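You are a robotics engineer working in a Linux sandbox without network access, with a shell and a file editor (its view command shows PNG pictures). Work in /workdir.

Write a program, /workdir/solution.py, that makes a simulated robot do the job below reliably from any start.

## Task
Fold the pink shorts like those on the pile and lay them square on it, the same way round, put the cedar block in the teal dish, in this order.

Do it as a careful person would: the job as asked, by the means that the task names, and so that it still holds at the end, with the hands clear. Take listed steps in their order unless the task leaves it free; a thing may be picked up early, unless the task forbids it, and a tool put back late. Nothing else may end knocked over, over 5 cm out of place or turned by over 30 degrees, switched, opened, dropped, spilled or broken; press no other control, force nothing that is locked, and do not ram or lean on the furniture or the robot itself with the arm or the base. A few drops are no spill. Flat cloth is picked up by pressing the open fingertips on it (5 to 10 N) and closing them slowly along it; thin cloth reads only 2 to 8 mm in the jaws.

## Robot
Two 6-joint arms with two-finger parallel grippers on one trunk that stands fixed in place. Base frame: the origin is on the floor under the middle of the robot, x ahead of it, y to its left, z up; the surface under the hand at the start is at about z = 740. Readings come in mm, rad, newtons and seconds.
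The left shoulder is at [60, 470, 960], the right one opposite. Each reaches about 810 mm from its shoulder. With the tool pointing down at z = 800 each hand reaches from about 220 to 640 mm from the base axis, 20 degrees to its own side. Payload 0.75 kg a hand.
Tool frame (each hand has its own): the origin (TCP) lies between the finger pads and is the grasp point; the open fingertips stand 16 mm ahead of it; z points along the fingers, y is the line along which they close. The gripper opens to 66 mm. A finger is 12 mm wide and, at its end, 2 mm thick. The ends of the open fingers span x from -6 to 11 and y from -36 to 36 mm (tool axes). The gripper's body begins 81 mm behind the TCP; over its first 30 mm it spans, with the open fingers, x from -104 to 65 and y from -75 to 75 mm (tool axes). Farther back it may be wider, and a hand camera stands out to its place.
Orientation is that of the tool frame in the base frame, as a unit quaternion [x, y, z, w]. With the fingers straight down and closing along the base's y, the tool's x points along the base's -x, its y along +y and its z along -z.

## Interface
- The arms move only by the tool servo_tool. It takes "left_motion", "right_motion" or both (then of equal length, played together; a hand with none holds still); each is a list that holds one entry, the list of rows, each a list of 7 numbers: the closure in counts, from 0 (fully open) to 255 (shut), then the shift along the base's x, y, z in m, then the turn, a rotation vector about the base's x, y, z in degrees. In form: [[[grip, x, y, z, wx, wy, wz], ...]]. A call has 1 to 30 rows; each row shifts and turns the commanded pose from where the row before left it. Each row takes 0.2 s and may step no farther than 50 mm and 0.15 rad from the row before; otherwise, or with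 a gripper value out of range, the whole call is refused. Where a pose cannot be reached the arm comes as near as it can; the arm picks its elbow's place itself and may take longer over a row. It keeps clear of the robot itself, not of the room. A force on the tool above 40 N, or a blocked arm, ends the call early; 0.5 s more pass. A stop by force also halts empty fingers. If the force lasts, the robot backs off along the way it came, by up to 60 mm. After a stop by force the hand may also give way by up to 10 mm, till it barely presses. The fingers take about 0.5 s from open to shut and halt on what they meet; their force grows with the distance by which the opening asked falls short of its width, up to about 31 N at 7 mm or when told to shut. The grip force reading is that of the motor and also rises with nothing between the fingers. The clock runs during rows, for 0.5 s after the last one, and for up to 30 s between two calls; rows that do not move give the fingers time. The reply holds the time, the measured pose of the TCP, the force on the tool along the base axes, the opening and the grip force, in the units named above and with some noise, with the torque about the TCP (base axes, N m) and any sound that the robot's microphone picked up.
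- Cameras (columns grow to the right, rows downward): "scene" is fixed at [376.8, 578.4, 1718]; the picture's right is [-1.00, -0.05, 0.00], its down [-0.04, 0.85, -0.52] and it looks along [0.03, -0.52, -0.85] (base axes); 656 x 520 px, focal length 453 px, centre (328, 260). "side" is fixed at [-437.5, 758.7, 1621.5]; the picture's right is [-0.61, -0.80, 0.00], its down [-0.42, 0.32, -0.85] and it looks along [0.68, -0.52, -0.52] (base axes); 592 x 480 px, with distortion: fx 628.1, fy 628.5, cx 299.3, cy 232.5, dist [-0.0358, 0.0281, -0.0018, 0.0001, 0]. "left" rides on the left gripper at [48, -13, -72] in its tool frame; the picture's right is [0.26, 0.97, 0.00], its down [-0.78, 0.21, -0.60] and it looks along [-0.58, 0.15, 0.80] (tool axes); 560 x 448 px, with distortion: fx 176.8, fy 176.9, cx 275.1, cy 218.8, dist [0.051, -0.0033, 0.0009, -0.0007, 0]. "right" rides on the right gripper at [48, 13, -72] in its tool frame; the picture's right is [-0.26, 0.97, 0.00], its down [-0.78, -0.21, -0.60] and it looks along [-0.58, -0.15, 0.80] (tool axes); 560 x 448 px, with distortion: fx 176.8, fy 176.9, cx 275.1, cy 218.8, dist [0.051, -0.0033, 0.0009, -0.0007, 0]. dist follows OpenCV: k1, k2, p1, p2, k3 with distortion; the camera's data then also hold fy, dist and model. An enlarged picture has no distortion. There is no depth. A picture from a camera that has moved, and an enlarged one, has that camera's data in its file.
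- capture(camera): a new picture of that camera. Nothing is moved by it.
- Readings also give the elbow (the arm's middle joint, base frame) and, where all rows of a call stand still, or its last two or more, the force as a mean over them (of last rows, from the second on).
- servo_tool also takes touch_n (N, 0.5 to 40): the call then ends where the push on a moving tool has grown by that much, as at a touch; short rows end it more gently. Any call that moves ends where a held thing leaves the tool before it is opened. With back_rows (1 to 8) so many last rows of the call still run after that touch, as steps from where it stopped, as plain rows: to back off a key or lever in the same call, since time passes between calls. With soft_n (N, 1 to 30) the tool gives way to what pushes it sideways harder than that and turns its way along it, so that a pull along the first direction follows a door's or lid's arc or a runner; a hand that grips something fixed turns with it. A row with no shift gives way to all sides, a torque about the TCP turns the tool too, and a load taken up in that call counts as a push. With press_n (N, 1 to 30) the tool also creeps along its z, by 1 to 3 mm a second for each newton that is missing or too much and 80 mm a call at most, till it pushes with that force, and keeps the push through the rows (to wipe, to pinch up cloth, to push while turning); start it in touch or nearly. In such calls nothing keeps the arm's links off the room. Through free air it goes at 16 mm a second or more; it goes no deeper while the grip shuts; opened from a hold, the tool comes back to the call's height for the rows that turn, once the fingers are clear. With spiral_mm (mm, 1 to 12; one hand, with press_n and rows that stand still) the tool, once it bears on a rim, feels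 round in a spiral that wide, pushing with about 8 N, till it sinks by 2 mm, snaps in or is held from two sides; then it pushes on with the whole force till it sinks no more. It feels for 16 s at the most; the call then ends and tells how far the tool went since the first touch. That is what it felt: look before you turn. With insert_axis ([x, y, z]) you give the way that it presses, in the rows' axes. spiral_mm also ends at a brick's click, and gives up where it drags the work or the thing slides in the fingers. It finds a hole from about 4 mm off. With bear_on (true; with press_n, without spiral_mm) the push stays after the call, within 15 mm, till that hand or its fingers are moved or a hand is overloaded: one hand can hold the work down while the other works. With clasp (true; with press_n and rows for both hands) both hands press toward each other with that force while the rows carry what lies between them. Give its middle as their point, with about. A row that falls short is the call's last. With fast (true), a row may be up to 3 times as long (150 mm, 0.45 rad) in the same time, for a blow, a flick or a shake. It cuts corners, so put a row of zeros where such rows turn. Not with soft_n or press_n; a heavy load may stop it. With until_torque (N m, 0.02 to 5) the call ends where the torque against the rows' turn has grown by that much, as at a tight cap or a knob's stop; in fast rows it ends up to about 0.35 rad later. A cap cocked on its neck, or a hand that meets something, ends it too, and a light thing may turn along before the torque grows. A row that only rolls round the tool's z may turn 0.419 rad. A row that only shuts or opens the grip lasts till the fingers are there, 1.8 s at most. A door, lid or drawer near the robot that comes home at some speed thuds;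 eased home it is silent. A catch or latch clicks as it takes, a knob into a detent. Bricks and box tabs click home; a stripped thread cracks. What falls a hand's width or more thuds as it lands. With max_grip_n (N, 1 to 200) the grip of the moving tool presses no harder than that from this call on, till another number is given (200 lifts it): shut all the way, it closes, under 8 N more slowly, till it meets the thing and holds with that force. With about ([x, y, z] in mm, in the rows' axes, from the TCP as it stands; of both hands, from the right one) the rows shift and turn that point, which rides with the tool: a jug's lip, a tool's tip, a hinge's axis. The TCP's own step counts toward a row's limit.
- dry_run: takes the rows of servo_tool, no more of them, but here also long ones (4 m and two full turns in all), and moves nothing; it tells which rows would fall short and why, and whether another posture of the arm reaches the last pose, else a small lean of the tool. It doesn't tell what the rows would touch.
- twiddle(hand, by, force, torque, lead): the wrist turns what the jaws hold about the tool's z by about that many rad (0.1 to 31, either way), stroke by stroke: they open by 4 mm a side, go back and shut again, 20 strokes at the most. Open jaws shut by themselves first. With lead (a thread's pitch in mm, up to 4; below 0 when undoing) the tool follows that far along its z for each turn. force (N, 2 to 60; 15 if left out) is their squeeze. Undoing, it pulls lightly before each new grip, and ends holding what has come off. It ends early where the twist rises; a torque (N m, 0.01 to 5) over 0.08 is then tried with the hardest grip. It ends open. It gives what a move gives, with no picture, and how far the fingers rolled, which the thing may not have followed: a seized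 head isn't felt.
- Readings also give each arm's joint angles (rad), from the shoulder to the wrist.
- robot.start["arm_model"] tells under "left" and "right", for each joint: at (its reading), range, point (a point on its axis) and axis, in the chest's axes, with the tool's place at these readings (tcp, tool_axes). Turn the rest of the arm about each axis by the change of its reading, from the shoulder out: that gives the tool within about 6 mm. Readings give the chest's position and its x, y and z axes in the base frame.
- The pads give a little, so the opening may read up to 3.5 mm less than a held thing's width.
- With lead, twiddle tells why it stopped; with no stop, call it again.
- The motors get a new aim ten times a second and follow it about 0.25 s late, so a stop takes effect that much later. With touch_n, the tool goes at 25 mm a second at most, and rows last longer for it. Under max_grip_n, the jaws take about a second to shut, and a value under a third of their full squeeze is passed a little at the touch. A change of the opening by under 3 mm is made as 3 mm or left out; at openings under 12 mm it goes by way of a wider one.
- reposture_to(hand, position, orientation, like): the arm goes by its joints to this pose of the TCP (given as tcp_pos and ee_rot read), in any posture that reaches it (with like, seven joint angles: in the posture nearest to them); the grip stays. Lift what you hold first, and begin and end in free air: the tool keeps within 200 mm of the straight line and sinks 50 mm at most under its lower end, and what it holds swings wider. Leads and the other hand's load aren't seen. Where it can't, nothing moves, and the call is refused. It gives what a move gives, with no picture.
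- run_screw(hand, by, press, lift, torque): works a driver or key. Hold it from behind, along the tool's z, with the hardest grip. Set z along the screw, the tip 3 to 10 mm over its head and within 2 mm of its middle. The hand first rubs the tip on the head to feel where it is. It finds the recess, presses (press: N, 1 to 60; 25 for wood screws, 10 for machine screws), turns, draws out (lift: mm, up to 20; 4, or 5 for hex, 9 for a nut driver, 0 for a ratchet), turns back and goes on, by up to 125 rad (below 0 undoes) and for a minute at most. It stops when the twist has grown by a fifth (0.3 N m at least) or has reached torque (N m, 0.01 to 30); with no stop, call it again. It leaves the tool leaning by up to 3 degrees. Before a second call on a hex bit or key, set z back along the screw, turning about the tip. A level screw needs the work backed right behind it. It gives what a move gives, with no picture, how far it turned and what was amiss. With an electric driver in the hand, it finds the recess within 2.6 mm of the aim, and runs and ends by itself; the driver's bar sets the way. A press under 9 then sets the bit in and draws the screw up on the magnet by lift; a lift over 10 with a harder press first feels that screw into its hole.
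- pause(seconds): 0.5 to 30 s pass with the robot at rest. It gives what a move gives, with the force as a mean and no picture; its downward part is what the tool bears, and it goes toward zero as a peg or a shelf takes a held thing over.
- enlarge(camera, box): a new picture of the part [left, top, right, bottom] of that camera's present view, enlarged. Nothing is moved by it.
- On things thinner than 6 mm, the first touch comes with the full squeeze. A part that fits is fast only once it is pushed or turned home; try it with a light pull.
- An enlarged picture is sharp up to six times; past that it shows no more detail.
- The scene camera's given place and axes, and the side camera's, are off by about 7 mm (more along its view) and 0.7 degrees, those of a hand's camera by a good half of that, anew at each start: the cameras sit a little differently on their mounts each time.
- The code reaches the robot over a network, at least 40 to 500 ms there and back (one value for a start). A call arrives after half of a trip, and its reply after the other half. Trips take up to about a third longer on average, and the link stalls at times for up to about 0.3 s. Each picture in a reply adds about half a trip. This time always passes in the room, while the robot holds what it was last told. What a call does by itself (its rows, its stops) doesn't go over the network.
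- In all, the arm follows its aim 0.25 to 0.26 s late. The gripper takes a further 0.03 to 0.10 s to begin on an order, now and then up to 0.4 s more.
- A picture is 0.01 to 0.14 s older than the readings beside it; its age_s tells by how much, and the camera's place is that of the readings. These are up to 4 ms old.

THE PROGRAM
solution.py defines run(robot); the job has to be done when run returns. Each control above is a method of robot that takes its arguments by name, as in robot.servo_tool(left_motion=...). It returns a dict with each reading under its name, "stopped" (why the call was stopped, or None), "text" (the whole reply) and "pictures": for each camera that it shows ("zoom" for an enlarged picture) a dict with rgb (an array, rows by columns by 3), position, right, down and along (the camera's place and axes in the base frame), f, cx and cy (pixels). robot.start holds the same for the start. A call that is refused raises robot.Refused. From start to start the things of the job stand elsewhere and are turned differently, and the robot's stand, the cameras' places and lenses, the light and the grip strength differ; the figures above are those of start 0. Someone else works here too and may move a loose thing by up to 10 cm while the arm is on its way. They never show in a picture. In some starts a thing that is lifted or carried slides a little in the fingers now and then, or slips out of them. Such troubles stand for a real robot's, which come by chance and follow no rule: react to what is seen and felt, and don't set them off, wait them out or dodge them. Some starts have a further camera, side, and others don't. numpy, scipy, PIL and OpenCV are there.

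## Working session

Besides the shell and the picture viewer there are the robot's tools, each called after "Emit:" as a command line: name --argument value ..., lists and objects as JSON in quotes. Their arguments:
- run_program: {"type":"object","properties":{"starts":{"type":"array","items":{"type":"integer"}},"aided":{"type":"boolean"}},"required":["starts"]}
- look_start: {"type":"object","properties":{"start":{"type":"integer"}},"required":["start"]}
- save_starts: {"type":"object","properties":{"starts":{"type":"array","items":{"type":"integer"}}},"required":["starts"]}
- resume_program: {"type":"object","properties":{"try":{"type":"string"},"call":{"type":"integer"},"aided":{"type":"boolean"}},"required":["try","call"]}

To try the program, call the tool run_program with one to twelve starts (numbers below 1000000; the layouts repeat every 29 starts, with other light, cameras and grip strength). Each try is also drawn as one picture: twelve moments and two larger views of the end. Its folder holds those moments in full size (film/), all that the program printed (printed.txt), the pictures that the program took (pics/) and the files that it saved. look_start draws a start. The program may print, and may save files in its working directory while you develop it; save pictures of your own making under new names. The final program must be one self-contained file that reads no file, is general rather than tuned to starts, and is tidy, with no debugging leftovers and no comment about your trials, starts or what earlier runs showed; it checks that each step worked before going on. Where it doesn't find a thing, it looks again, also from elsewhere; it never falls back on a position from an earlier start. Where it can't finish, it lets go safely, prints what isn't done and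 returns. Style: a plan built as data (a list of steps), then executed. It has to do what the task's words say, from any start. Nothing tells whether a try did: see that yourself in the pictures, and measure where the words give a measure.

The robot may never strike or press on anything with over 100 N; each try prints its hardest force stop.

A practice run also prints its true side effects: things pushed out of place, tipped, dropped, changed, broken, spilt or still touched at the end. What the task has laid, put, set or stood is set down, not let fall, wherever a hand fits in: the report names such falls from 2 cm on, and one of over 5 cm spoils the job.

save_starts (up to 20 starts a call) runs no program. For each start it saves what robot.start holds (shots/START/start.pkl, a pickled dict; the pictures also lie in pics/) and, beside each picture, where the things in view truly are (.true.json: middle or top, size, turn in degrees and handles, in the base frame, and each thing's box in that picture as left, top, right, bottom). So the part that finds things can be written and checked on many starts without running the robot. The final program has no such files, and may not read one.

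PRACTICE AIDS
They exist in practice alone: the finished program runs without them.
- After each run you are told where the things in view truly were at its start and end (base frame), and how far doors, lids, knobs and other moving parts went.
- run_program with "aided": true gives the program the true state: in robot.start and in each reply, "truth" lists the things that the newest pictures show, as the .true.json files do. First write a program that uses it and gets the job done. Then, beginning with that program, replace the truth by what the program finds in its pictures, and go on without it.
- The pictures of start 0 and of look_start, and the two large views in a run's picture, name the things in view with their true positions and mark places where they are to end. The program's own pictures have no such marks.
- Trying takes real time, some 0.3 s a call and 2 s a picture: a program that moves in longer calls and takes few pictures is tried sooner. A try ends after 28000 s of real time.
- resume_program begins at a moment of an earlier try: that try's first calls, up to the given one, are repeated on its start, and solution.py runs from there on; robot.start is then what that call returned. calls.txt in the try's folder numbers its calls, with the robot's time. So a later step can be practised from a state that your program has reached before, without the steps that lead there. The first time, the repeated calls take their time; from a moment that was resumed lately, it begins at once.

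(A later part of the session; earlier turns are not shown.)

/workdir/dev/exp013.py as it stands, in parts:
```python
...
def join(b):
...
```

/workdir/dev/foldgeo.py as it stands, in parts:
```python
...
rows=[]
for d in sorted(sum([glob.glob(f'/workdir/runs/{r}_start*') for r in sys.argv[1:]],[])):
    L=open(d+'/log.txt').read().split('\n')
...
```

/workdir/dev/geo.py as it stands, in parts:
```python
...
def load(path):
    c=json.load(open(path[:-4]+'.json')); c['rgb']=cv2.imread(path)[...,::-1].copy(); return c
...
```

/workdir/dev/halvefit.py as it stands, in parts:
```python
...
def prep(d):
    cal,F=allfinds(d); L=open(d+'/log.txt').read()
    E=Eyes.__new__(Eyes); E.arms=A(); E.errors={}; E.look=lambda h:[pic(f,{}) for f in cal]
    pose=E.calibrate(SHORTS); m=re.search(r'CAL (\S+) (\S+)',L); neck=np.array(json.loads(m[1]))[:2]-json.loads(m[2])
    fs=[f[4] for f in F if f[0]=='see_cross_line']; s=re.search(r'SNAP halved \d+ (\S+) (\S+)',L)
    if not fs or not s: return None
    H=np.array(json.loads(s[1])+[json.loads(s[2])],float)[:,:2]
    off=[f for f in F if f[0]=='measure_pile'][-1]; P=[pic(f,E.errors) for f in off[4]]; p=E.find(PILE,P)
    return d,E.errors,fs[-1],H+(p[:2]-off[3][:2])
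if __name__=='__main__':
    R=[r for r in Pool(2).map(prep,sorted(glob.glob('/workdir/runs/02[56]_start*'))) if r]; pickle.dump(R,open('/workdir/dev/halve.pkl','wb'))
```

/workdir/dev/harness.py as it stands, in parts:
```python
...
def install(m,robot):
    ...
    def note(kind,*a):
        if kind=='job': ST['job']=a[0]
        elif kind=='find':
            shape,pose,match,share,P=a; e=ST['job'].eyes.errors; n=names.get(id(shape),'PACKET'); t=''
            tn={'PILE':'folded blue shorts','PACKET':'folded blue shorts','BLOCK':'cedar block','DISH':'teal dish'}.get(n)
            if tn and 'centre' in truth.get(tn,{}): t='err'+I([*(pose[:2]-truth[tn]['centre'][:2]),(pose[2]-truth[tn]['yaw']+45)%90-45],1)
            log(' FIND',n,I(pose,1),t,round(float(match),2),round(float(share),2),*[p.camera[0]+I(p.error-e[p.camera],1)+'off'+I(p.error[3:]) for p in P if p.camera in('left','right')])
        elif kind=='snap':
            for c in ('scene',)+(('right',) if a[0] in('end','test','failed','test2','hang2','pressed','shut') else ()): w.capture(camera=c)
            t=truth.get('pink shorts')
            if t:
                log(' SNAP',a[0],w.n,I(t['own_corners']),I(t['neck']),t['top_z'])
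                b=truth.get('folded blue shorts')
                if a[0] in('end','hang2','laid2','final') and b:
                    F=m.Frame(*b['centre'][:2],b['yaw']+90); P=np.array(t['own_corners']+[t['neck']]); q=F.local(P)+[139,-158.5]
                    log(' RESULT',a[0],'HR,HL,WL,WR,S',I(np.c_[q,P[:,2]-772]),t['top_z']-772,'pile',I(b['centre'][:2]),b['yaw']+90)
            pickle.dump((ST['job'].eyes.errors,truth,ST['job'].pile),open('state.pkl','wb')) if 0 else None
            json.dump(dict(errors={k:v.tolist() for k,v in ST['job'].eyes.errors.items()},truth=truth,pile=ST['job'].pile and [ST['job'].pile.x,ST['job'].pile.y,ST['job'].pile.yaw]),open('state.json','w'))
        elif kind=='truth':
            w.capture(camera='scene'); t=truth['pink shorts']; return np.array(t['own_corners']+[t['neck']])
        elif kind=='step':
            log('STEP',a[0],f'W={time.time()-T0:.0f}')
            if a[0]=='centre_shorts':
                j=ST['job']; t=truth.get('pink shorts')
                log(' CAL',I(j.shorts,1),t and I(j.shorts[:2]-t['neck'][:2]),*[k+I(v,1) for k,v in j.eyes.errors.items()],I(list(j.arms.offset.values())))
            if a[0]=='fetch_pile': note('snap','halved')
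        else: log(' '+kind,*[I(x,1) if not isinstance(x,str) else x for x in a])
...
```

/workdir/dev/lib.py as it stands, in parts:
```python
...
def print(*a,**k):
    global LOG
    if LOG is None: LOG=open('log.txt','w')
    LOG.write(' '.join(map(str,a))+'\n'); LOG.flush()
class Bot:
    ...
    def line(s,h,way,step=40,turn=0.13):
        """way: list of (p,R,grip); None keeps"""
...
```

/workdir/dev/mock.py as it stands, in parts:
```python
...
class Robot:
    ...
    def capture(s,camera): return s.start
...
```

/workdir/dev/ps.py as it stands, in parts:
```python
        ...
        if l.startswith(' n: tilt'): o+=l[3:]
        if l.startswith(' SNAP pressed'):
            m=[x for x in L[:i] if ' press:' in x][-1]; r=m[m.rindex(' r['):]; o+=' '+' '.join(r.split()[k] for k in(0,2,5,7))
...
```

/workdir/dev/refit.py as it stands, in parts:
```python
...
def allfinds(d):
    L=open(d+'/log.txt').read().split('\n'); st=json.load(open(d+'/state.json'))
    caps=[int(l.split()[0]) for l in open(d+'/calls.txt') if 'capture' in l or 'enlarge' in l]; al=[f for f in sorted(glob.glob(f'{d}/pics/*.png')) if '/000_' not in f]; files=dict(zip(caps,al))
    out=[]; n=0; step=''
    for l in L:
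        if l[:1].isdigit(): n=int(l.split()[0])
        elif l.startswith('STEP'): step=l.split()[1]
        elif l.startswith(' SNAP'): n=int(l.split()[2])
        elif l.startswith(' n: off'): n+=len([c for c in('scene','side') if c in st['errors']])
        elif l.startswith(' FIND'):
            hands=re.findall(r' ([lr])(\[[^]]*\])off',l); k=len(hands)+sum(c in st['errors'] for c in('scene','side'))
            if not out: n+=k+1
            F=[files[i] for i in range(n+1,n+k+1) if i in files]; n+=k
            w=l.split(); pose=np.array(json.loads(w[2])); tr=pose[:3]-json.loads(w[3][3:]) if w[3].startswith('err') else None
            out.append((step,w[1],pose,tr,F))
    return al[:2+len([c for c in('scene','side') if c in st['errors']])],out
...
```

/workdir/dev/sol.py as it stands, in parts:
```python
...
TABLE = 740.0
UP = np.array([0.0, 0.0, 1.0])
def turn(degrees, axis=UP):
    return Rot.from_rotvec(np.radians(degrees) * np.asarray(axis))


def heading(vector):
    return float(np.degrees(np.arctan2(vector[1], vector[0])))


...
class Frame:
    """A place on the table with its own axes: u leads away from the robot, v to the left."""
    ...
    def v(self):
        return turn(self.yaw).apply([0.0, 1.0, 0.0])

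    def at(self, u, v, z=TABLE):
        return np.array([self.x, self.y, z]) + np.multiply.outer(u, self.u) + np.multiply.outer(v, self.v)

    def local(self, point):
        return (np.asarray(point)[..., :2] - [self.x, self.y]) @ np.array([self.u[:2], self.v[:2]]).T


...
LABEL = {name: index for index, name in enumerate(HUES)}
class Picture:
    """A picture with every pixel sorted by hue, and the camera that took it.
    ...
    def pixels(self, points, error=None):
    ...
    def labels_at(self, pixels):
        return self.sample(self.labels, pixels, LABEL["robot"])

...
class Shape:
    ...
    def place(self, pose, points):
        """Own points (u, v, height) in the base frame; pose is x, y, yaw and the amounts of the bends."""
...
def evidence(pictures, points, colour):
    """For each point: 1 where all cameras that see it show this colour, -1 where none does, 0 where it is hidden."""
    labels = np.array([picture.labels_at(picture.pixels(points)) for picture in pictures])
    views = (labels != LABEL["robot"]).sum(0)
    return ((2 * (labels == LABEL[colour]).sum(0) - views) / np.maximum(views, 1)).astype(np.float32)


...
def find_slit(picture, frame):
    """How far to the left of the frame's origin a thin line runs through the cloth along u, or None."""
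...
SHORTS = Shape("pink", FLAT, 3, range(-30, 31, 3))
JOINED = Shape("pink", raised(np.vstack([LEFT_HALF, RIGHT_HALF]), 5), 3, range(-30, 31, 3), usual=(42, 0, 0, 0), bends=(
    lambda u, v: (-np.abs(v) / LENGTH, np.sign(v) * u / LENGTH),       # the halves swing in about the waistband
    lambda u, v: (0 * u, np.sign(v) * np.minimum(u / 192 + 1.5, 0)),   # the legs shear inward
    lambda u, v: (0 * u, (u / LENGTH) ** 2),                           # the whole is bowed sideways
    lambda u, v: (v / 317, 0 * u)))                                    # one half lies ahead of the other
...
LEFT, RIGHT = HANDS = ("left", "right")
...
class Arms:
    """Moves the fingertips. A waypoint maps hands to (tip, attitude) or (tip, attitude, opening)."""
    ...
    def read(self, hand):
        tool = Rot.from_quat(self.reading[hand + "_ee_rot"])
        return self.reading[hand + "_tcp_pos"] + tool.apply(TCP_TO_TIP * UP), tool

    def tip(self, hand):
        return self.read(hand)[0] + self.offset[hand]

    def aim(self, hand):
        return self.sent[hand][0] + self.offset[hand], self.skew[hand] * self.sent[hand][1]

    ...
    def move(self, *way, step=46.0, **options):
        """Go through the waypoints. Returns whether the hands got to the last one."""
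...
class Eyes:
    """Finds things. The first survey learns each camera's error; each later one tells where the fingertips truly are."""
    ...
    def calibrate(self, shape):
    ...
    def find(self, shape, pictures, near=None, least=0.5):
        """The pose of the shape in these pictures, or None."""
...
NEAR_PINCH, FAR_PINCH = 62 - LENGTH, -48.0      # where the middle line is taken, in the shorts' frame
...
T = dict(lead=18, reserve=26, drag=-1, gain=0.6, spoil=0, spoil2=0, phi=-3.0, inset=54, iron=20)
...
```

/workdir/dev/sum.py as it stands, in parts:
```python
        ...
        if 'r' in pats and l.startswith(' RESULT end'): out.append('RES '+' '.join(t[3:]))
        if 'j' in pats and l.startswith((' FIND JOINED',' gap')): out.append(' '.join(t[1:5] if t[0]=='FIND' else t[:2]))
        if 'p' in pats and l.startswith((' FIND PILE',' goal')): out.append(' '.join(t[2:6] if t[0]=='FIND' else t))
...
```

View /workdir/dev/v.png

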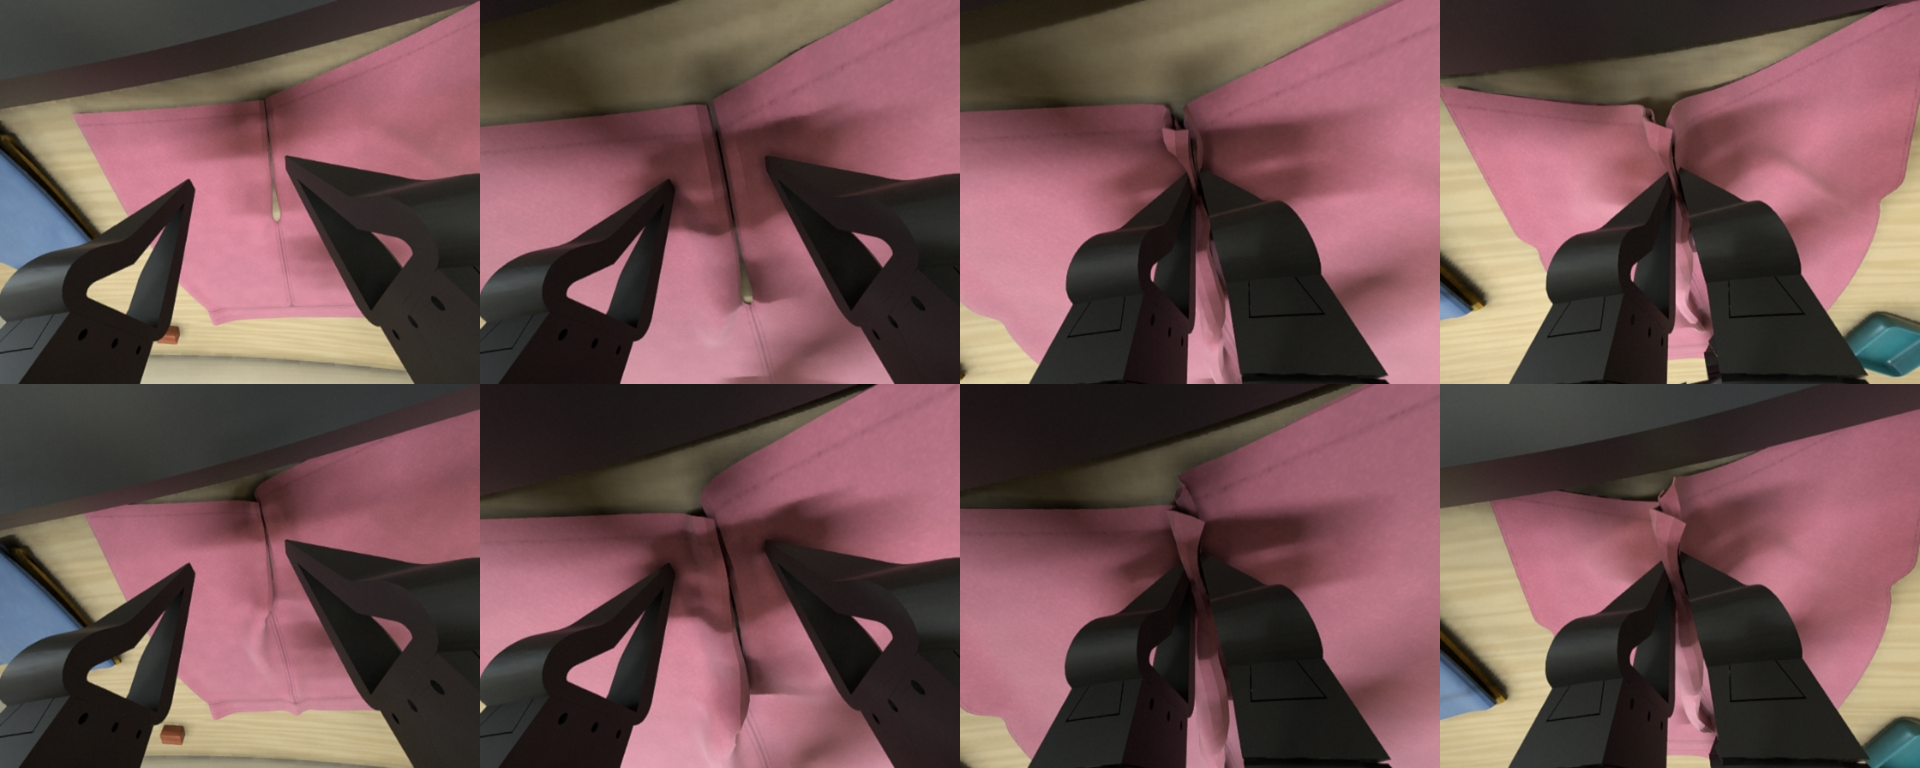

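```bash
cd /workdir; cat > dev/legtest.py <<'E'
import sys,glob,json,re,numpy as np,pickle,os
sys.path.insert(0,'/workdir/dev')
import sol; from sol import *; from refit import pic,A
def prep(d):
    L=open(d+'/log.txt').read().split('\n')
    if not any('retreat' in l for l in L): return []
    caps=[int(l.split()[0]) for l in open(d+'/calls.txt') if 'capture' in l or 'enlarge' in l]; al=[f for f in sorted(glob.glob(f'{d}/pics/*.png')) if '/000_' not in f]; files=dict(zip(caps,al))
    E=Eyes.__new__(Eyes); E.arms=A(); E.errors={}; E.look=lambda h:[pic(f,{}) for f in al[:4]]; E.calibrate(SHORTS)
    out=[]; n=0
    for i,l in enumerate(L):
        if l[:1].isdigit(): n=int(l.split()[0])
        if l.startswith(' FIND JOINED'): before=[files.get(k) for k in range(n+1,n+5)]
        if 'retreat' in l:
            after=[files.get(k) for k in range(n+1,n+5)]
            if None in before+after: continue
            P=[pic(f,E.errors) for f in before]; pose=E.find(JOINED,P,least=0)
            out.append(dict(d=d,errors=E.errors,before=before,after=after,pose=pose,e={p.camera:p.error for p in P},old=l.strip(),snap=L[i+1],pre=[x for x in L[:i] if x.startswith(' SNAP pressed')][-1:]))
    return out
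if __name__=='__main__':
    from multiprocessing import Pool
    R=sum(Pool(2).map(prep,sorted(sum([glob.glob(f'/workdir/runs/{r}_start*') for r in sys.argv[1:]],[]))),[]); pickle.dump(R,open('/workdir/dev/leg.pkl','wb'))
E
grep -H "retreat" runs/0[12]*/log.txt | sed -e 's/runs.//' -e 's/.log.txt: n://' -e 's/retreat//' | tr -s ' ' | tr '\n' ' '
```

```text
019_start0 [36 27]; 019_start10 [33 48]; 019_start19 [ 3 42]; 019_start21 [21 33]; 019_start23 [27 33]; 019_start26 [36 33]; 019_start28 [48 51]; 019_start3 [36 36]; 019_start33 [42 24]; 019_start37 [33 45]; 019_start5 [36 48]; 019_start7 [ 9 42]; 020_start0 [36 33]; 020_start21 [24 36]; 020_start23 [21 33]; 020_start26 [36 48]; 020_start33 [48 27]; 020_start37 [33 36]; 020_start5 [33 45]; 021_start0 [18 -2]; 021_start0 [ 2 28]; 021_start0 [20 44]; 021_start10 [38 36]; 021_start19 [ 6 38]; 021_start19 [30 32]; 021_start21 [20 30]; 021_start23 [26 30]; 021_start26 [ 0 56]; 021_start26 [38 52]; 021_start28 [68 22]; 021_start3 [36 42]; 021_start33 [38 30]; 021_start37 [30 40]; 021_start5 [28 36]; 021_start7 [18 30]; 022_start10 [ 4 34]; 022_start10 [26 40]; 022_start10 [22 28]; 022_start19 [36 36]; 022_start19 [34 48]; 022_start19 [ 2 40]; 022_start21 [12 30]; 022_start21 [-34 -2]; 022_start21 [0 0]; 022_start23 [26 30]; 022_start23 [36 38]; 022_start26 [30 22]; 022_start26 [38 50]; 022_start26 [32 40]; 022_start28 [36 40]; 022_start28 [50 38]; 022_start3 [26 38]; 022_start3 [36 -2]; 022_start3 [14 42]; 022_start33 [34 30]; 022_start36 [26 38]; 022_start36 [50 38]; 022_start36 [48 -4]; 022_start37 [26 38]; 022_start37 [26 34]; 022_start5 [32 24]; 022_start5 [52 34]; 022_start5 [42 34]; 022_start7 [ 8 18]; 022_start7 [22 32]; 022_start7 [44 32]; 023_start0 [36 28]; 023_start10 [32 34]; 023_start19 [32 30]; 023_start21 [30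 44]; 023_start23 [24 32]; 023_start26 [28 42]; 023_start28 [46 40]; 023_start3 [26 38]; 023_start33 [40 34]; 023_start37 [28 30]; 023_start5 [36 44]; 023_start7 [24 36]; 024_start0 [26 26]; 024_start10 [30 36]; 024_start19 [32 34]; 024_start21 [24 46]; 024_start23 [24 42]; 024_start26 [24 44]; 024_start28 [46 38]; 024_start3 [26 38]; 024_start33 [36 32]; 024_start37 [30 42]; 024_start5 [32 42]; 024_start7 [24 36]; 025_start0 [26 30]; 025_start10 [28 36]; 025_start19 [32 30]; 025_start21 [22 44]; 025_start23 [24 38]; 025_start26 [28 44]; 025_start28 [46 40]; 025_start3 [26 38]; 025_start33 [38 32]; 025_start37 [30 46]; 025_start5 [32 38]; 025_start7 [26 36]; 026_start19 [32 30]; 026_start21 [20 46]; 026_start26 [24 46]; 026_start3 [24 40]; 026_start60 [40 32]; 026_start70 [40 32]; 026_start71 [38 36]; 026_start73 [36 42]; 026_start75 [24 38]; 026_start76 [34 28]; 026_start80 [32 24]; 026_start83 [30 42]; 027_start19 [36 28]; 027_start21 [10 48]; 027_start21 [-6 50]; 027_start3 [32 34]; 027_start60 [36 38]; 027_start71 [38 38]; 027_start73 [38 40]; 027_start80 [30 30]; 027_start83 [32 46]; 027_start89 [26 48]; 027_start93 [36 34]; 027_start96 [34 36]; 027_start99 [24 34]; 
```

```bash
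cd /workdir; time python3 dev/legtest.py 021 022 027 2>&1 | tail -3; cat > dev/leg2.py <<'E'
import sys,pickle,json,numpy as np
sys.path.insert(0,'/workdir/dev')
import sol; from sol import *; from refit import pic
def hull(pictures,frame,us,vs,z):
    points=frame.at(*np.meshgrid(us,vs),z); e=evidence(pictures,points,'pink'); e=np.where(e>0.99,1,np.where(np.array([(p.labels_at(p.pixels(points))!=LABEL['robot']) for p in pictures]).any(0),-1,0.01))
    return vs[np.cumsum(e.mean(1)).argmax()]
def work(r):
    B=[pic(f,r['e']) for f in r['before']]; A=[pic(f,r['errors']) for f in r['after']]; A2=[pic(f,r['e']) for f in r['after']]; pose=r['pose']
    near,far=JOINED.place(pose,[(NEAR_PINCH,0,2),(FAR_PINCH,0,2)]); line=Frame(near[0],near[1],heading(far-near)); line=Frame(*line.at(max(0,228-near[0]),find_slit(B[1],line) or 0)[:2],line.yaw)
    ed=lambda f,P,us=np.arange(-15,80,5):np.array([f(P,line,us,s*np.arange(120,370,2),TABLE+6)*s for s in(1,-1)])
    H=line.local(np.array(json.loads(r['snap'].split()[3]))[:2])[::-1,1]*[1,-1]
    H0=line.local(np.array(json.loads(r['pre'][0].split()[3]))[:2])[::-1,1]*[1,-1] if r['pre'] else H*0
    I=lambda a:np.round(a).astype(int)
    return f"{r['d'][-11:]} {r['old'][11:]:9} true {I(H0-H)} vote {ed(pink_extent,B)-ed(pink_extent,A)} hull {ed(hull,B)-ed(hull,A)} hull2 {ed(hull,B)-ed(hull,A2)} fixed {ed(hull,B[2:])-ed(hull,A[2:])} hands {ed(hull,B[:2])-ed(hull,A2[:2])}"
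from multiprocessing import Pool
print('\n'.join(Pool(2).map(work,pickle.load(open('/workdir/dev/leg.pkl','rb')))))
E
python3 dev/leg2.py | tr -s ' '
```

```text
/021_start0 [18 -2]; true [0 0] vote [22 -8] hull [24 -2] hull2 [10 -4] fixed [0 2] hands [114 -6]
/021_start0 [ 2 28]; true [ 0 64] vote [ 2 26] hull [ 2 32] hull2 [ 2 30] fixed [ 2 32] hands [ 0 24]
/021_start0 [20 44]; true [38 55] vote [24 42] hull [24 44] hull2 [18 44] fixed [32 44] hands [116 44]
021_start10 [38 36]; true [58 56] vote [40 38] hull [38 40] hull2 [38 38] fixed [38 40] hands [ 0 34]
021_start19 [ 6 38]; true [10 57] vote [ 6 40] hull [ 4 38] hull2 [ 4 40] fixed [ 4 40] hands [-98 40]
021_start19 [30 32]; true [53 46] vote [30 30] hull [32 36] hull2 [34 36] fixed [32 38] hands [-102 34]
021_start21 [20 30]; true [53 37] vote [12 30] hull [16 38] hull2 [14 26] fixed [16 24] hands [ 0 20]
021_start23 [26 30]; true [50 40] vote [26 32] hull [22 30] hull2 [24 26] fixed [22 36] hands [ 0 20]
021_start26 [ 0 56]; true [-12 88] vote [ 0 56] hull [ 0 58] hull2 [-2 58] fixed [-2 54] hands [ 0 58]
021_start26 [38 52]; true [68 78] vote [36 50] hull [36 52] hull2 [28 56] fixed [42 50] hands [-90 56]
021_start28 [68 22]; true [113 18] vote [70 22] hull [80 24] hull2 [80 22] fixed [80 22] hands [166 20]
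/021_start3 [36 42]; true [55 67] vote [42 40] hull [44 44] hull2 [30 46] fixed [36 46] hands [130 36]
021_start33 [38 30]; true [54 52] vote [40 32] hull [42 34] hull2 [30 32] fixed [42 36] hands [124 32]
021_start37 [30 40]; true [59 60] vote [30 46] hull [42 42] hull2 [42 36] fixed [42 42] hands [ 0 32]
/021_start5 [28 36]; true [46 51] vote [30 36] hull [34 36] hull2 [30 36] fixed [24 48] hands [200 30]
/021_start7 [18 30]; true [56 48] vote [14 30] hull [16 28] hull2 [14 28] fixed [16 32] hands [ 0 20]
022_start10 [ 4 34]; true [ 2 54] vote [ 4 36] hull [ 6 38] hull2 [ 4 38] fixed [ 6 38] hands [ 0 30]
022_start10 [26 40]; true [52 62] vote [26 40] hull [24 46] hull2 [36 44] fixed [24 46] hands [-106 32]
022_start10 [22 28]; true [42 39] vote [22 28] hull [22 34] hull2 [22 34] fixed [24 34] hands [ 0 18]
022_start19 [36 36]; true [69 53] vote [36 34] hull [36 36] hull2 [36 38] fixed [36 36] hands [-98 38]
022_start19 [34 48]; true [59 72] vote [34 44] hull [36 46] hull2 [36 48] fixed [36 48] hands [ 0 48]
022_start19 [ 2 40]; true [-10 57] vote [ 2 38] hull [ 2 38] hull2 [ 4 40] fixed [ 2 40] hands [ 0 40]
022_start21 [12 30]; true [ 0 46] vote [ 2 36] hull [20 34] hull2 [20 28] fixed [28 28] hands [ 0 20]
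022_start21 [-34 -2]; true [0 0] vote [-30 0] hull [-6 -2] hull2 [-12 -2] fixed [0 0] hands [102 -6]
022_start21 [0 0]; true [0 0] vote [-6 -2] hull [-6 0] hull2 [-14 -4] fixed [-2 0] hands [110 -8]
022_start23 [26 30]; true [51 42] vote [26 30] hull [26 28] hull2 [26 26] fixed [26 38] hands [ 0 18]
022_start23 [36 38]; true [64 51] vote [36 40] hull [34 42] hull2 [36 42] fixed [34 42] hands [ 0 38]
022_start26 [30 22]; true [64 34] vote [30 24] hull [30 28] hull2 [26 30] fixed [30 32] hands [ 0 10]
022_start26 [38 50]; true [68 64] vote [38 48] hull [36 46] hull2 [34 50] fixed [36 52] hands [ 0 38]
022_start26 [32 40]; true [45 52] vote [32 40] hull [32 44] hull2 [28 46] fixed [32 48] hands [132 40]
022_start28 [36 40]; true [61 62] vote [36 40] hull [44 44] hull2 [34 46] fixed [44 44] hands [ 0 34]
022_start28 [50 38]; true [79 55] vote [48 38] hull [48 40] hull2 [48 42] fixed [60 40] hands [150 32]
/022_start3 [26 38]; true [47 64] vote [32 36] hull [40 40] hull2 [26 44] fixed [40 48] hands [ 0 32]
/022_start3 [36 -2]; true [59 0] vote [44 -6] hull [46 -8] hull2 [34 -2] fixed [42 -2] hands [132 -2]
/022_start3 [14 42]; true [-9 69] vote [14 42] hull [12 42] hull2 [10 40] fixed [12 48] hands [ 0 36]
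022_start33 [34 30]; true [48 60] vote [34 30] hull [36 34] hull2 [36 32] fixed [36 34] hands [122 32]
022_start36 [26 38]; true [48 59] vote [24 38] hull [26 40] hull2 [26 40] fixed [26 44] hands [ 0 30]
022_start36 [50 38]; true [82 49] vote [52 40] hull [50 36] hull2 [52 38] fixed [48 40] hands [188 28]
022_start36 [48 -4]; true [ 94 -13] vote [50 -4] hull [54 -4] hull2 [52 -6] fixed [48 -4] hands [204 -12]
022_start37 [26 38]; true [56 40] vote [26 38] hull [26 42] hull2 [26 32] fixed [26 36] hands [-104 32]
022_start37 [26 34]; true [43 47] vote [22 38] hull [34 38] hull2 [34 36] fixed [34 46] hands [150 28]
/022_start5 [32 24]; true [48 33] vote [32 20] hull [40 26] hull2 [34 26] fixed [30 28] hands [148 18]
/022_start5 [52 34]; true [61 42] vote [54 30] hull [60 36] hull2 [60 38] fixed [46 32] hands [158 28]
/022_start5 [42 34]; true [61 44] vote [42 34] hull [44 40] hull2 [40 40] fixed [40 34] hands [130 34]
/022_start7 [ 8 18]; true [ 3 30] vote [ 6 18] hull [ 6 26] hull2 [ 6 26] fixed [ 6 28] hands [0 8]
/022_start7 [22 32]; true [58 53] vote [22 30] hull [22 30] hull2 [18 38] fixed [22 40] hands [ 0 30]
/022_start7 [44 32]; true [57 55] vote [44 36] hull [40 36] hull2 [38 38] fixed [38 42] hands [40 36]
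027_start19 [36 28]; true [71 41] vote [36 28] hull [50 30] hull2 [50 30] fixed [50 32] hands [-98 22]
027_start21 [10 48]; true [44 59] vote [12 48] hull [12 50] hull2 [12 40] fixed [10 38] hands [108 34]
027_start21 [-6 50]; true [43 61] vote [-6 50] hull [26 50] hull2 [22 42] fixed [26 40] hands [ 0 36]
/027_start3 [32 34]; true [50 62] vote [30 36] hull [36 42] hull2 [24 42] fixed [36 46] hands [ 0 30]
027_start60 [36 38]; true [53 50] vote [36 38] hull [36 40] hull2 [36 38] fixed [36 42] hands [ 0 30]
027_start71 [38 38]; true [63 57] vote [36 38] hull [36 40] hull2 [36 40] fixed [36 40] hands [ 0 26]
027_start73 [38 40]; true [73 59] vote [36 40] hull [38 42] hull2 [34 38] fixed [38 40] hands [ 0 28]
027_start80 [30 30]; true [53 47] vote [30 30] hull [28 34] hull2 [28 28] fixed [34 26] hands [128 22]
027_start83 [32 46]; true [60 51] vote [32 46] hull [32 46] hull2 [32 40] fixed [32 40] hands [ 0 34]
027_start89 [26 48]; true [59 63] vote [26 48] hull [24 46] hull2 [22 46] fixed [24 48] hands [ 0 46]
027_start93 [36 34]; true [54 63] vote [36 34] hull [36 36] hull2 [36 38] fixed [36 40] hands [ 0 28]
027_start96 [34 36]; true [62 41] vote [34 36] hull [32 36] hull2 [32 24] fixed [32 28] hands [ 0 24]
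027_start99 [24 34]; true [50 54] vote [24 34] hull [34 42] hull2 [24 42] fixed [34 42] hands [ 0 28]
real	4m57.388s
user	9m35.788s
sys	0m9.578s
```

```bash
cd /workdir; sed -n 120,128p runs/027_start83/calls.txt | cut -c1-100; grep -n "servo" runs/027_start83/calls.txt | wc -l; cat > dev/iron.py <<'E'
import sys; sys.path.insert(0,'/workdir/dev')
import numpy as np, cv2
from sol import *
def go(robot,steps):
    arms=Arms(robot); arms.opening={h:0.0 for h in HANDS}; T={}; ims=[]
    def snap(tag,cams=('left','right')):
        row=[]
        for c in cams+('scene',):
            r=robot.capture(camera=c)
            for t in r.get('truth') or []: T.setdefault(t['name'],{}).update(t)
            if c=='scene':
                d=r['pictures'][c]; b=T['folded blue shorts']; F=Frame(*b['centre'][:2],b['yaw']+90); p=Picture(c,d,np.zeros(6)).pixels(F.at(-100,60,790))
                x,y=np.clip(p,70,np.array(d['rgb'].shape[1::-1])-70).astype(int); a=robot.enlarge(camera=c,box=[int(x-70),int(y-56),int(x+70),int(y+56)])['pictures']['zoom']['rgb']
            else: a=r['pictures'][c]['rgb']
            row.append(cv2.resize(a,(400,320)))
        ims.append(np.vstack(row)); t=T['pink shorts']; P=np.array(t['own_corners']+[t['neck']]); q=F.local(P)+[139,-158.5]
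        print(tag,str(np.c_[q,P[:,2]-772].round().astype(int).tolist()).replace(' ',''),t['top_z']-772,[(F.local(arms.tip(h))+[139,-158.5]).round().tolist()+[round(arms.tip(h)[2]-772)] for h in HANDS]); return F
    F=snap('start'); base={h:arms.aim(h) for h in HANDS}
    for *way,look in steps:
        arms.move(*({h:(base[h][0]+du*F.u+(dz+(h==LEFT)*dl)*UP+(h==LEFT)*dv*F.v,turn(pitch,F.v)*base[h][1],op) for h in HANDS} for du,dz,dl,dv,pitch,op in way),step=20)
        if look: snap(look)
    cv2.imwrite('/workdir/dev/v.png',np.hstack(ims)[...,::-1]); cv2.imwrite('sheet.png',np.hstack(ims)[...,::-1])
E
cat > solution.py <<'E'
import sys; sys.path.insert(0,'/workdir/dev')
import iron
def run(robot):
    iron.go(robot,[[(0,0,0,0,0,26),'open'],[(-10,0,20,0,3,26),(-30,1,20,0,10,26),'half'],[(-59,2,20,0,20,26),'end'],[(-59,90,0,55,20,26),'up']])
E
```

```text
120 130.6 s servo_tool
121 130.8 s capture
122 131.1 s capture
123 131.4 s capture
124 132.2 s servo_tool
125 137.8 s servo_tool
126 139.5 s servo_tool
127 140.7 s servo_tool
128 143.7 s servo_tool
113
```

Emit:
resume_program --try "runs/027_start83" --call 124 --aided true

```text
start 83: the program ran to its end; ended at 146 s after 24 calls; force stops 0; side effects: fs pile was pushed out of place; picture: runs/028_start83/film.png
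truly, at the start (base frame, mm): pink shorts middle [426.0, -10.0, 743.0], its own corners (two of the hem, then the upper outer ends) [[188.0, -327.0, 746.0], [188.0, 307.0, 746.0], [668.0, 189.0, 746.0], [667.0, -205.0, 750.0]], the middle of its top edge [668.0, -10.0, 743.0], 100% lying open; cedar block middle [612.0, -456.0, 751.0], turned -160.0 degrees; teal dish top [645.0, 327.0, 744.0], turned -125.0 degrees; folded blue shorts middle [339.0, -521.0, 764.0], turned -89.0 degrees
truly, at the end (base frame, mm): pink shorts middle [382.0, -212.0, 782.0], its own corners (two of the hem, then the upper outer ends) [[473.0, -384.0, 769.0], [484.0, -386.0, 776.0], [526.0, -235.0, 774.0], [519.0, -245.0, 794.0]], the middle of its top edge [497.0, -55.0, 791.0], 31% lying open; cedar block middle [612.0, -456.0, 751.0], turned -160.0 degrees; teal dish top [645.0, 327.0, 744.0], turned -125.0 degrees; folded blue shorts middle [409.0, -226.0, 764.0], turned -84.0 degrees; folded yellow shorts middle [417.0, -231.0, 748.0], turned -87.0 degrees
start [[187,-322,-8],[198,-333,-1],[265,-192,1],[260,-213,19],[274,-20,17]] 54.0 [[50.0, -83.0, 28], [32.0, -225.0, 24]]
open [[187,-323,-9],[197,-333,-2],[265,-192,1],[262,-212,15],[274,-18,17]] 47.0 [[46.0, -82.0, 23], [29.0, -228.0, 23]]
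half [[185,-323,-6],[197,-328,3],[258,-185,1],[254,-201,18],[263,-10,18]] 43.0 [[26.0, -75.0, 26], [-4.0, -231.0, 22]]
end [[186,-322,-3],[197,-325,4],[254,-180,2],[245,-189,23],[244,0,24]] 29.0 [[-4.0, -75.0, 28], [-30.0, -229.0, 27]]
up [[186,-322,-3],[197,-325,4],[254,-180,2],[246,-189,22],[244,2,19]] 32.0 [[-10.0, -29.0, 100], [-30.0, -231.0, 110]]
```

View /workdir/dev/v.png

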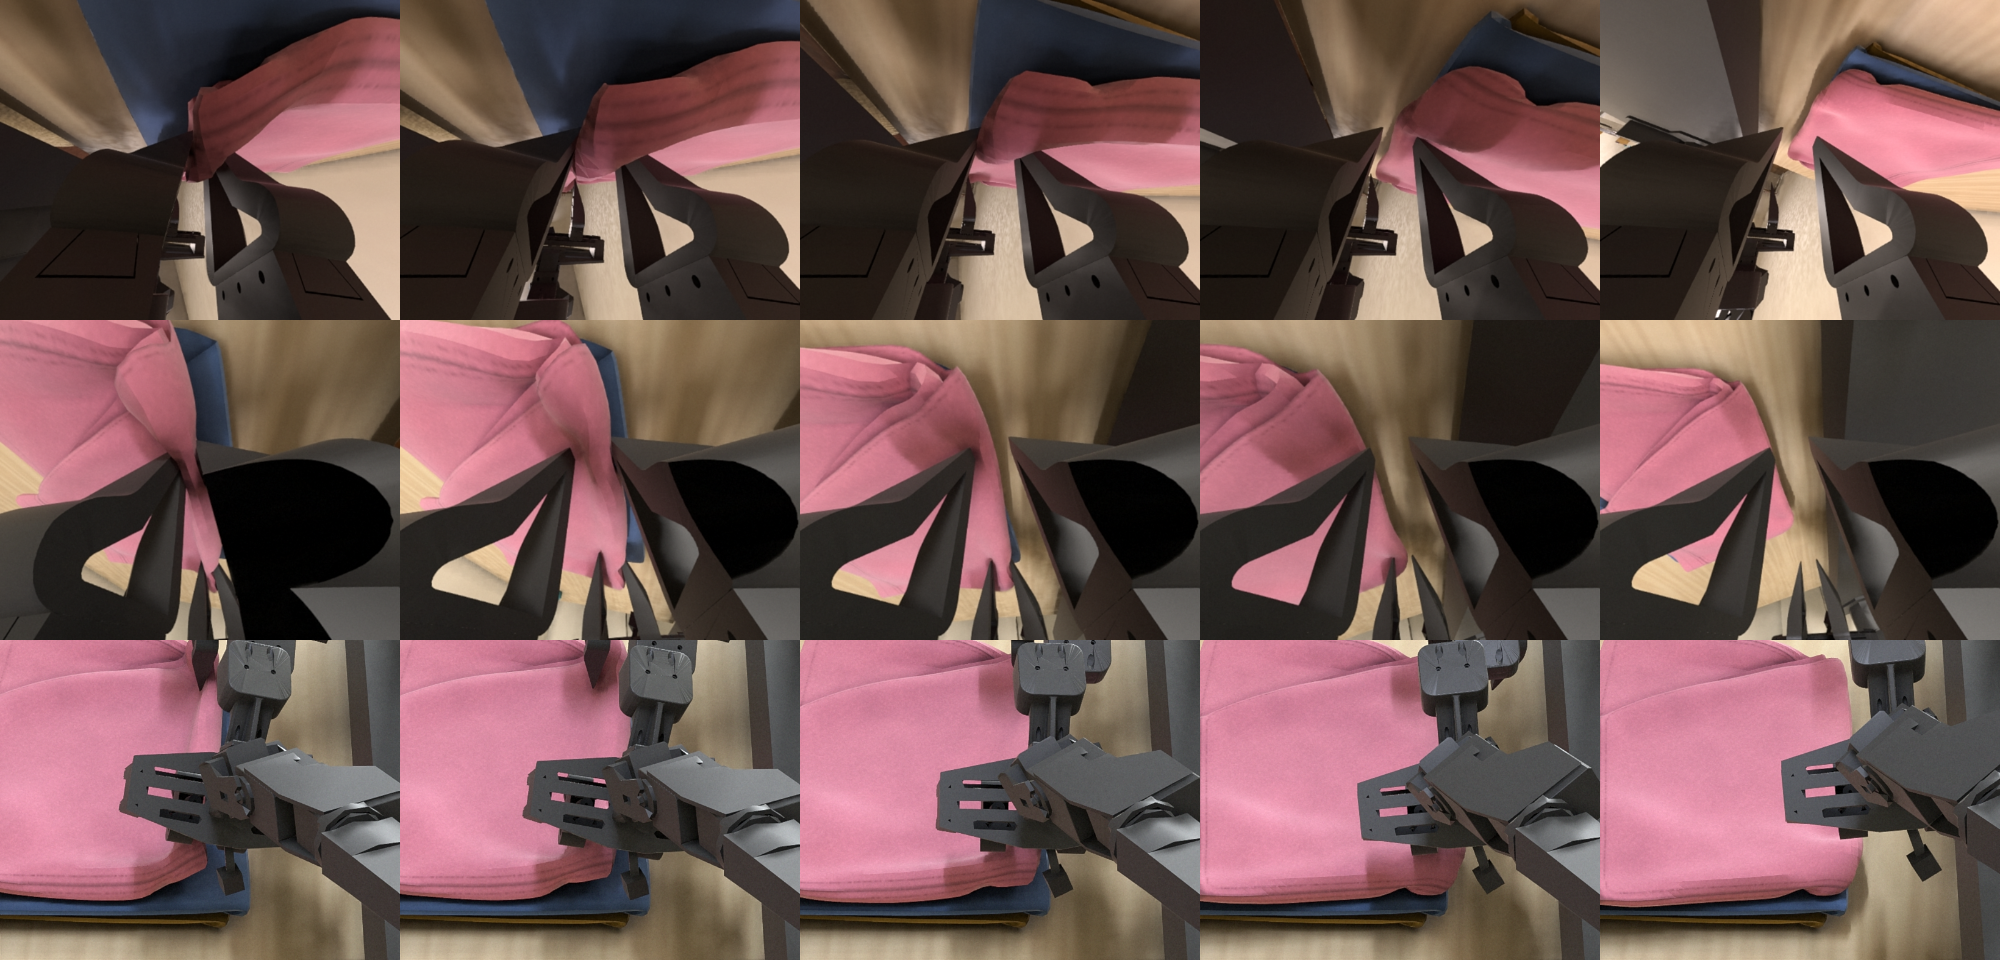

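```bash
cd /workdir; cat > solution.py <<'E'
import sys; sys.path.insert(0,'/workdir/dev')
import iron
def run(robot):
    iron.go(robot,[[(0,0,0,0,0,20),(-6,2,4,0,0,44),(-12,4,8,0,3,66),'open'],[(-20,16,14,0,8,66),'raised'],[(-50,18,14,0,20,66),'end'],[(-50,90,0,55,20,66),'up']])
E
```

```text
(no output)
```

Emit:
resume_program --try "runs/027_start83" --call 124 --aided true

```text
start 83: the program ran to its end; ended at 141 s after 24 calls; force stops 0; side effects: fs pile was pushed out of place; picture: runs/029_start83/film.png
truly, at the start (base frame, mm): pink shorts middle [426.0, -10.0, 743.0], its own corners (two of the hem, then the upper outer ends) [[188.0, -327.0, 746.0], [188.0, 307.0, 746.0], [668.0, 189.0, 746.0], [667.0, -205.0, 750.0]], the middle of its top edge [668.0, -10.0, 743.0], 100% lying open; cedar block middle [612.0, -456.0, 751.0], turned -160.0 degrees; teal dish top [645.0, 327.0, 744.0], turned -125.0 degrees; folded blue shorts middle [339.0, -521.0, 764.0], turned -89.0 degrees
truly, at the end (base frame, mm): pink shorts middle [394.0, -218.0, 782.0], its own corners (two of the hem, then the upper outer ends) [[474.0, -384.0, 763.0], [486.0, -393.0, 771.0], [537.0, -245.0, 773.0], [530.0, -258.0, 795.0]], the middle of its top edge [517.0, -67.0, 791.0], 31% lying open; cedar block middle [612.0, -456.0, 751.0], turned -160.0 degrees; teal dish top [645.0, 327.0, 744.0], turned -125.0 degrees; folded blue shorts middle [410.0, -226.0, 764.0], turned -84.0 degrees; folded yellow shorts middle [417.0, -231.0, 748.0], turned -87.0 degrees
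start [[187,-322,-8],[198,-333,-1],[265,-192,1],[260,-213,19],[274,-20,17]] 54.0 [[50.0, -83.0, 28], [32.0, -225.0, 24]]
open [[187,-322,-9],[197,-333,-2],[265,-192,1],[261,-212,16],[274,-18,16]] 41.0 [[35.0, -76.0, 18], [14.0, -231.0, 23]]
raised [[187,-322,-9],[197,-333,-2],[264,-192,1],[261,-212,16],[275,-17,16]] 40.0 [[28.0, -73.0, 28], [7.0, -231.0, 35]]
end [[186,-322,-9],[197,-333,-1],[263,-191,2],[254,-202,25],[263,-16,25]] 31.0 [[4.0, -73.0, 34], [-21.0, -231.0, 42]]
up [[186,-322,-9],[197,-333,-1],[263,-191,1],[255,-203,23],[262,-12,19]] 35.0 [[-1.0, -26.0, 100], [-24.0, -232.0, 109]]
```

View /workdir/dev/v.png

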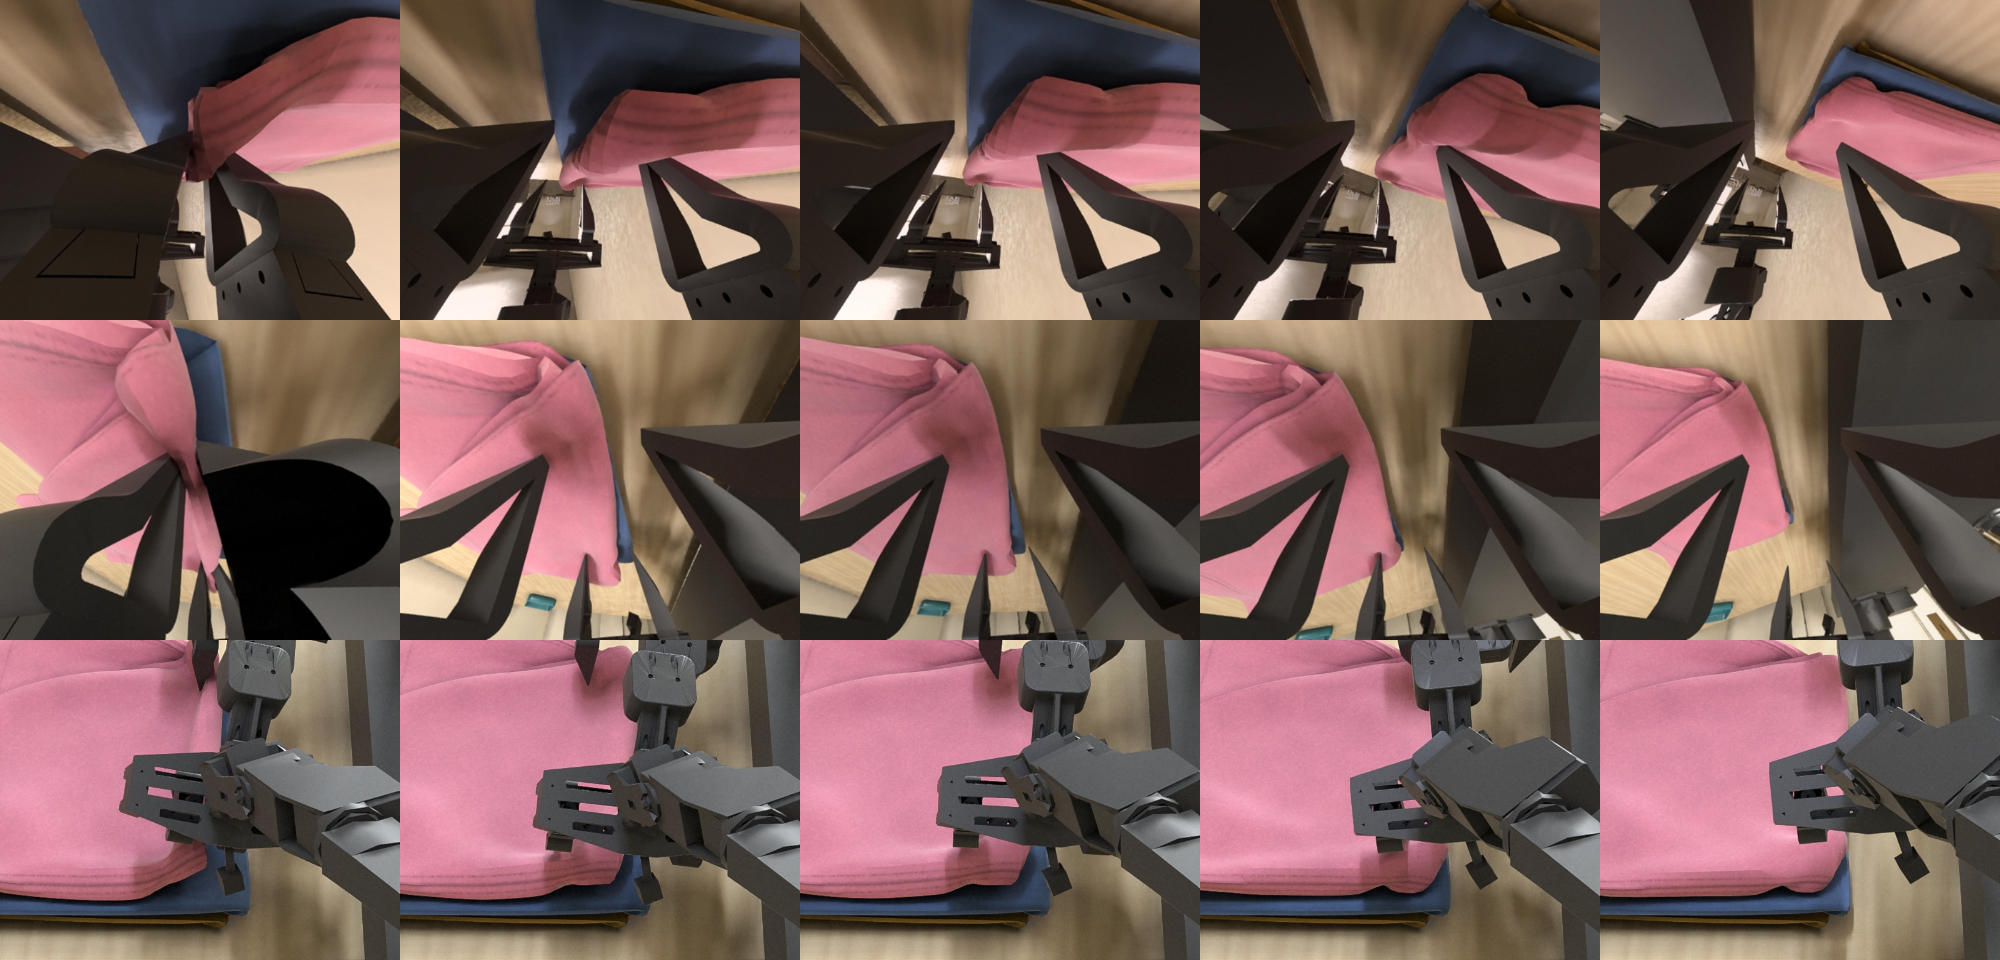

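```bash
cd /workdir; cat > solution.py <<'E'
import sys; sys.path.insert(0,'/workdir/dev')
import iron
def run(robot):
    iron.go(robot,[[(0,0,0,0,0,20),(-6,2,6,0,0,44),(-14,4,12,0,3,66),(-22,24,20,5,8,66),(-40,50,20,10,12,66),'off'],[(-52,30,14,0,16,66),(-52,-4,0,0,16,66),'pat'],[(-52,90,0,20,16,66),'up']])
E
```

```text
(no output)
```

Emit:
resume_program --try "runs/027_start83" --call 124 --aided true

```text
start 83: the program ran to its end; ended at 141 s after 19 calls; force stops 0; side effects: fs pile was pushed out of place; picture: runs/030_start83/film.png
truly, at the start (base frame, mm): pink shorts middle [426.0, -10.0, 743.0], its own corners (two of the hem, then the upper outer ends) [[188.0, -327.0, 746.0], [188.0, 307.0, 746.0], [668.0, 189.0, 746.0], [667.0, -205.0, 750.0]], the middle of its top edge [668.0, -10.0, 743.0], 100% lying open; cedar block middle [612.0, -456.0, 751.0], turned -160.0 degrees; teal dish top [645.0, 327.0, 744.0], turned -125.0 degrees; folded blue shorts middle [339.0, -521.0, 764.0], turned -89.0 degrees
truly, at the end (base frame, mm): pink shorts middle [399.0, -219.0, 782.0], its own corners (two of the hem, then the upper outer ends) [[475.0, -384.0, 763.0], [487.0, -393.0, 770.0], [539.0, -246.0, 773.0], [538.0, -267.0, 788.0]], the middle of its top edge [530.0, -72.0, 789.0], 31% lying open; cedar block middle [612.0, -456.0, 751.0], turned -160.0 degrees; teal dish top [645.0, 327.0, 744.0], turned -125.0 degrees; folded blue shorts middle [410.0, -226.0, 764.0], turned -84.0 degrees; folded yellow shorts middle [418.0, -231.0, 748.0], turned -87.0 degrees
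start [[187,-322,-8],[198,-333,-1],[265,-192,1],[260,-213,19],[274,-20,17]] 54.0 [[50.0, -83.0, 28], [32.0, -225.0, 24]]
off [[187,-322,-9],[197,-333,-2],[265,-192,1],[262,-213,15],[274,-18,17]] 42.0 [[10.0, -68.0, 75], [-12.0, -232.0, 71]]
pat [[187,-322,-9],[198,-333,-2],[265,-192,1],[262,-213,16],[274,-19,18]] 32.0 [[-5.0, -80.0, 22], [-20.0, -228.0, 24]]
up [[187,-322,-9],[198,-333,-2],[265,-192,1],[262,-213,16],[274,-18,17]] 35.0 [[-6.0, -61.0, 96], [-25.0, -232.0, 111]]
```

Emit:
resume_program --try "runs/027_start80" --call 108 --aided true

```text
start 80: the program ran to its end; ended at 120 s after 19 calls; force stops 0; side effects: fs pile was pushed out of place; picture: runs/031_start80/film.png
truly, at the start (base frame, mm): pink shorts middle [426.0, 90.0, 743.0], its own corners (two of the hem, then the upper outer ends) [[188.0, -227.0, 746.0], [188.0, 407.0, 746.0], [668.0, 289.0, 746.0], [667.0, -105.0, 750.0]], the middle of its top edge [668.0, 90.0, 743.0], 100% lying open; cedar block middle [702.0, -274.0, 751.0], turned 142.0 degrees; teal dish top [619.0, 453.0, 744.0], turned -123.0 degrees; teal dish middle [619.0, 453.0, 751.0], turned -123.0 degrees; folded blue shorts middle [356.0, -413.0, 764.0], turned -91.0 degrees; folded yellow shorts middle [362.0, -418.0, 748.0], turned -93.0 degrees
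truly, at the end (base frame, mm): pink shorts middle [385.0, -209.0, 781.0], its own corners (two of the hem, then the upper outer ends) [[441.0, -377.0, 773.0], [462.0, -371.0, 789.0], [539.0, -240.0, 770.0], [546.0, -259.0, 779.0]], the middle of its top edge [531.0, -66.0, 794.0], 32% lying open; cedar block middle [702.0, -274.0, 751.0], turned 142.0 degrees; teal dish top [619.0, 453.0, 744.0], turned -123.0 degrees; folded blue shorts middle [401.0, -227.0, 764.0], turned -87.0 degrees; folded yellow shorts middle [408.0, -233.0, 748.0], turned -90.0 degrees
start [[172,-309,1],[192,-305,17],[276,-179,-2],[282,-199,10],[278,-6,22]] 60.0 [[38.0, -82.0, 29], [41.0, -247.0, 24]]
off [[171,-310,1],[192,-305,17],[276,-179,-2],[282,-198,7],[278,-5,22]] 35.0 [[-3.0, -68.0, 75], [-2.0, -253.0, 70]]
pat [[171,-310,1],[192,-305,17],[276,-179,-2],[282,-198,7],[277,-5,22]] 31.0 [[-16.0, -82.0, 23], [-10.0, -249.0, 25]]
up [[171,-310,1],[192,-305,17],[276,-179,-2],[282,-198,7],[277,-5,22]] 32.0 [[-15.0, -60.0, 92], [-16.0, -251.0, 112]]
```

```bash
cd /workdir; python3 -c "
import cv2,numpy as np
a=np.hstack([cv2.imread(f) for f in('runs/030_start83/sheet.png','runs/031_start80/sheet.png')]); cv2.imwrite('dev/v.png',cv2.resize(a,None,fx=.6,fy=.6,interpolation=cv2.INTER_AREA))"; for s in 73 93 19 96 71; do grep -A3 "RESULT laid2" runs/027_start$s/log.txt | sed -n 2p | cut -c1-20; done
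```

```text
126 lay_on_pile:874 
124 lay_on_pile:874 
121 lay_on_pile:874 
115 lay_on_pile:874 
118 lay_on_pile:874 
```

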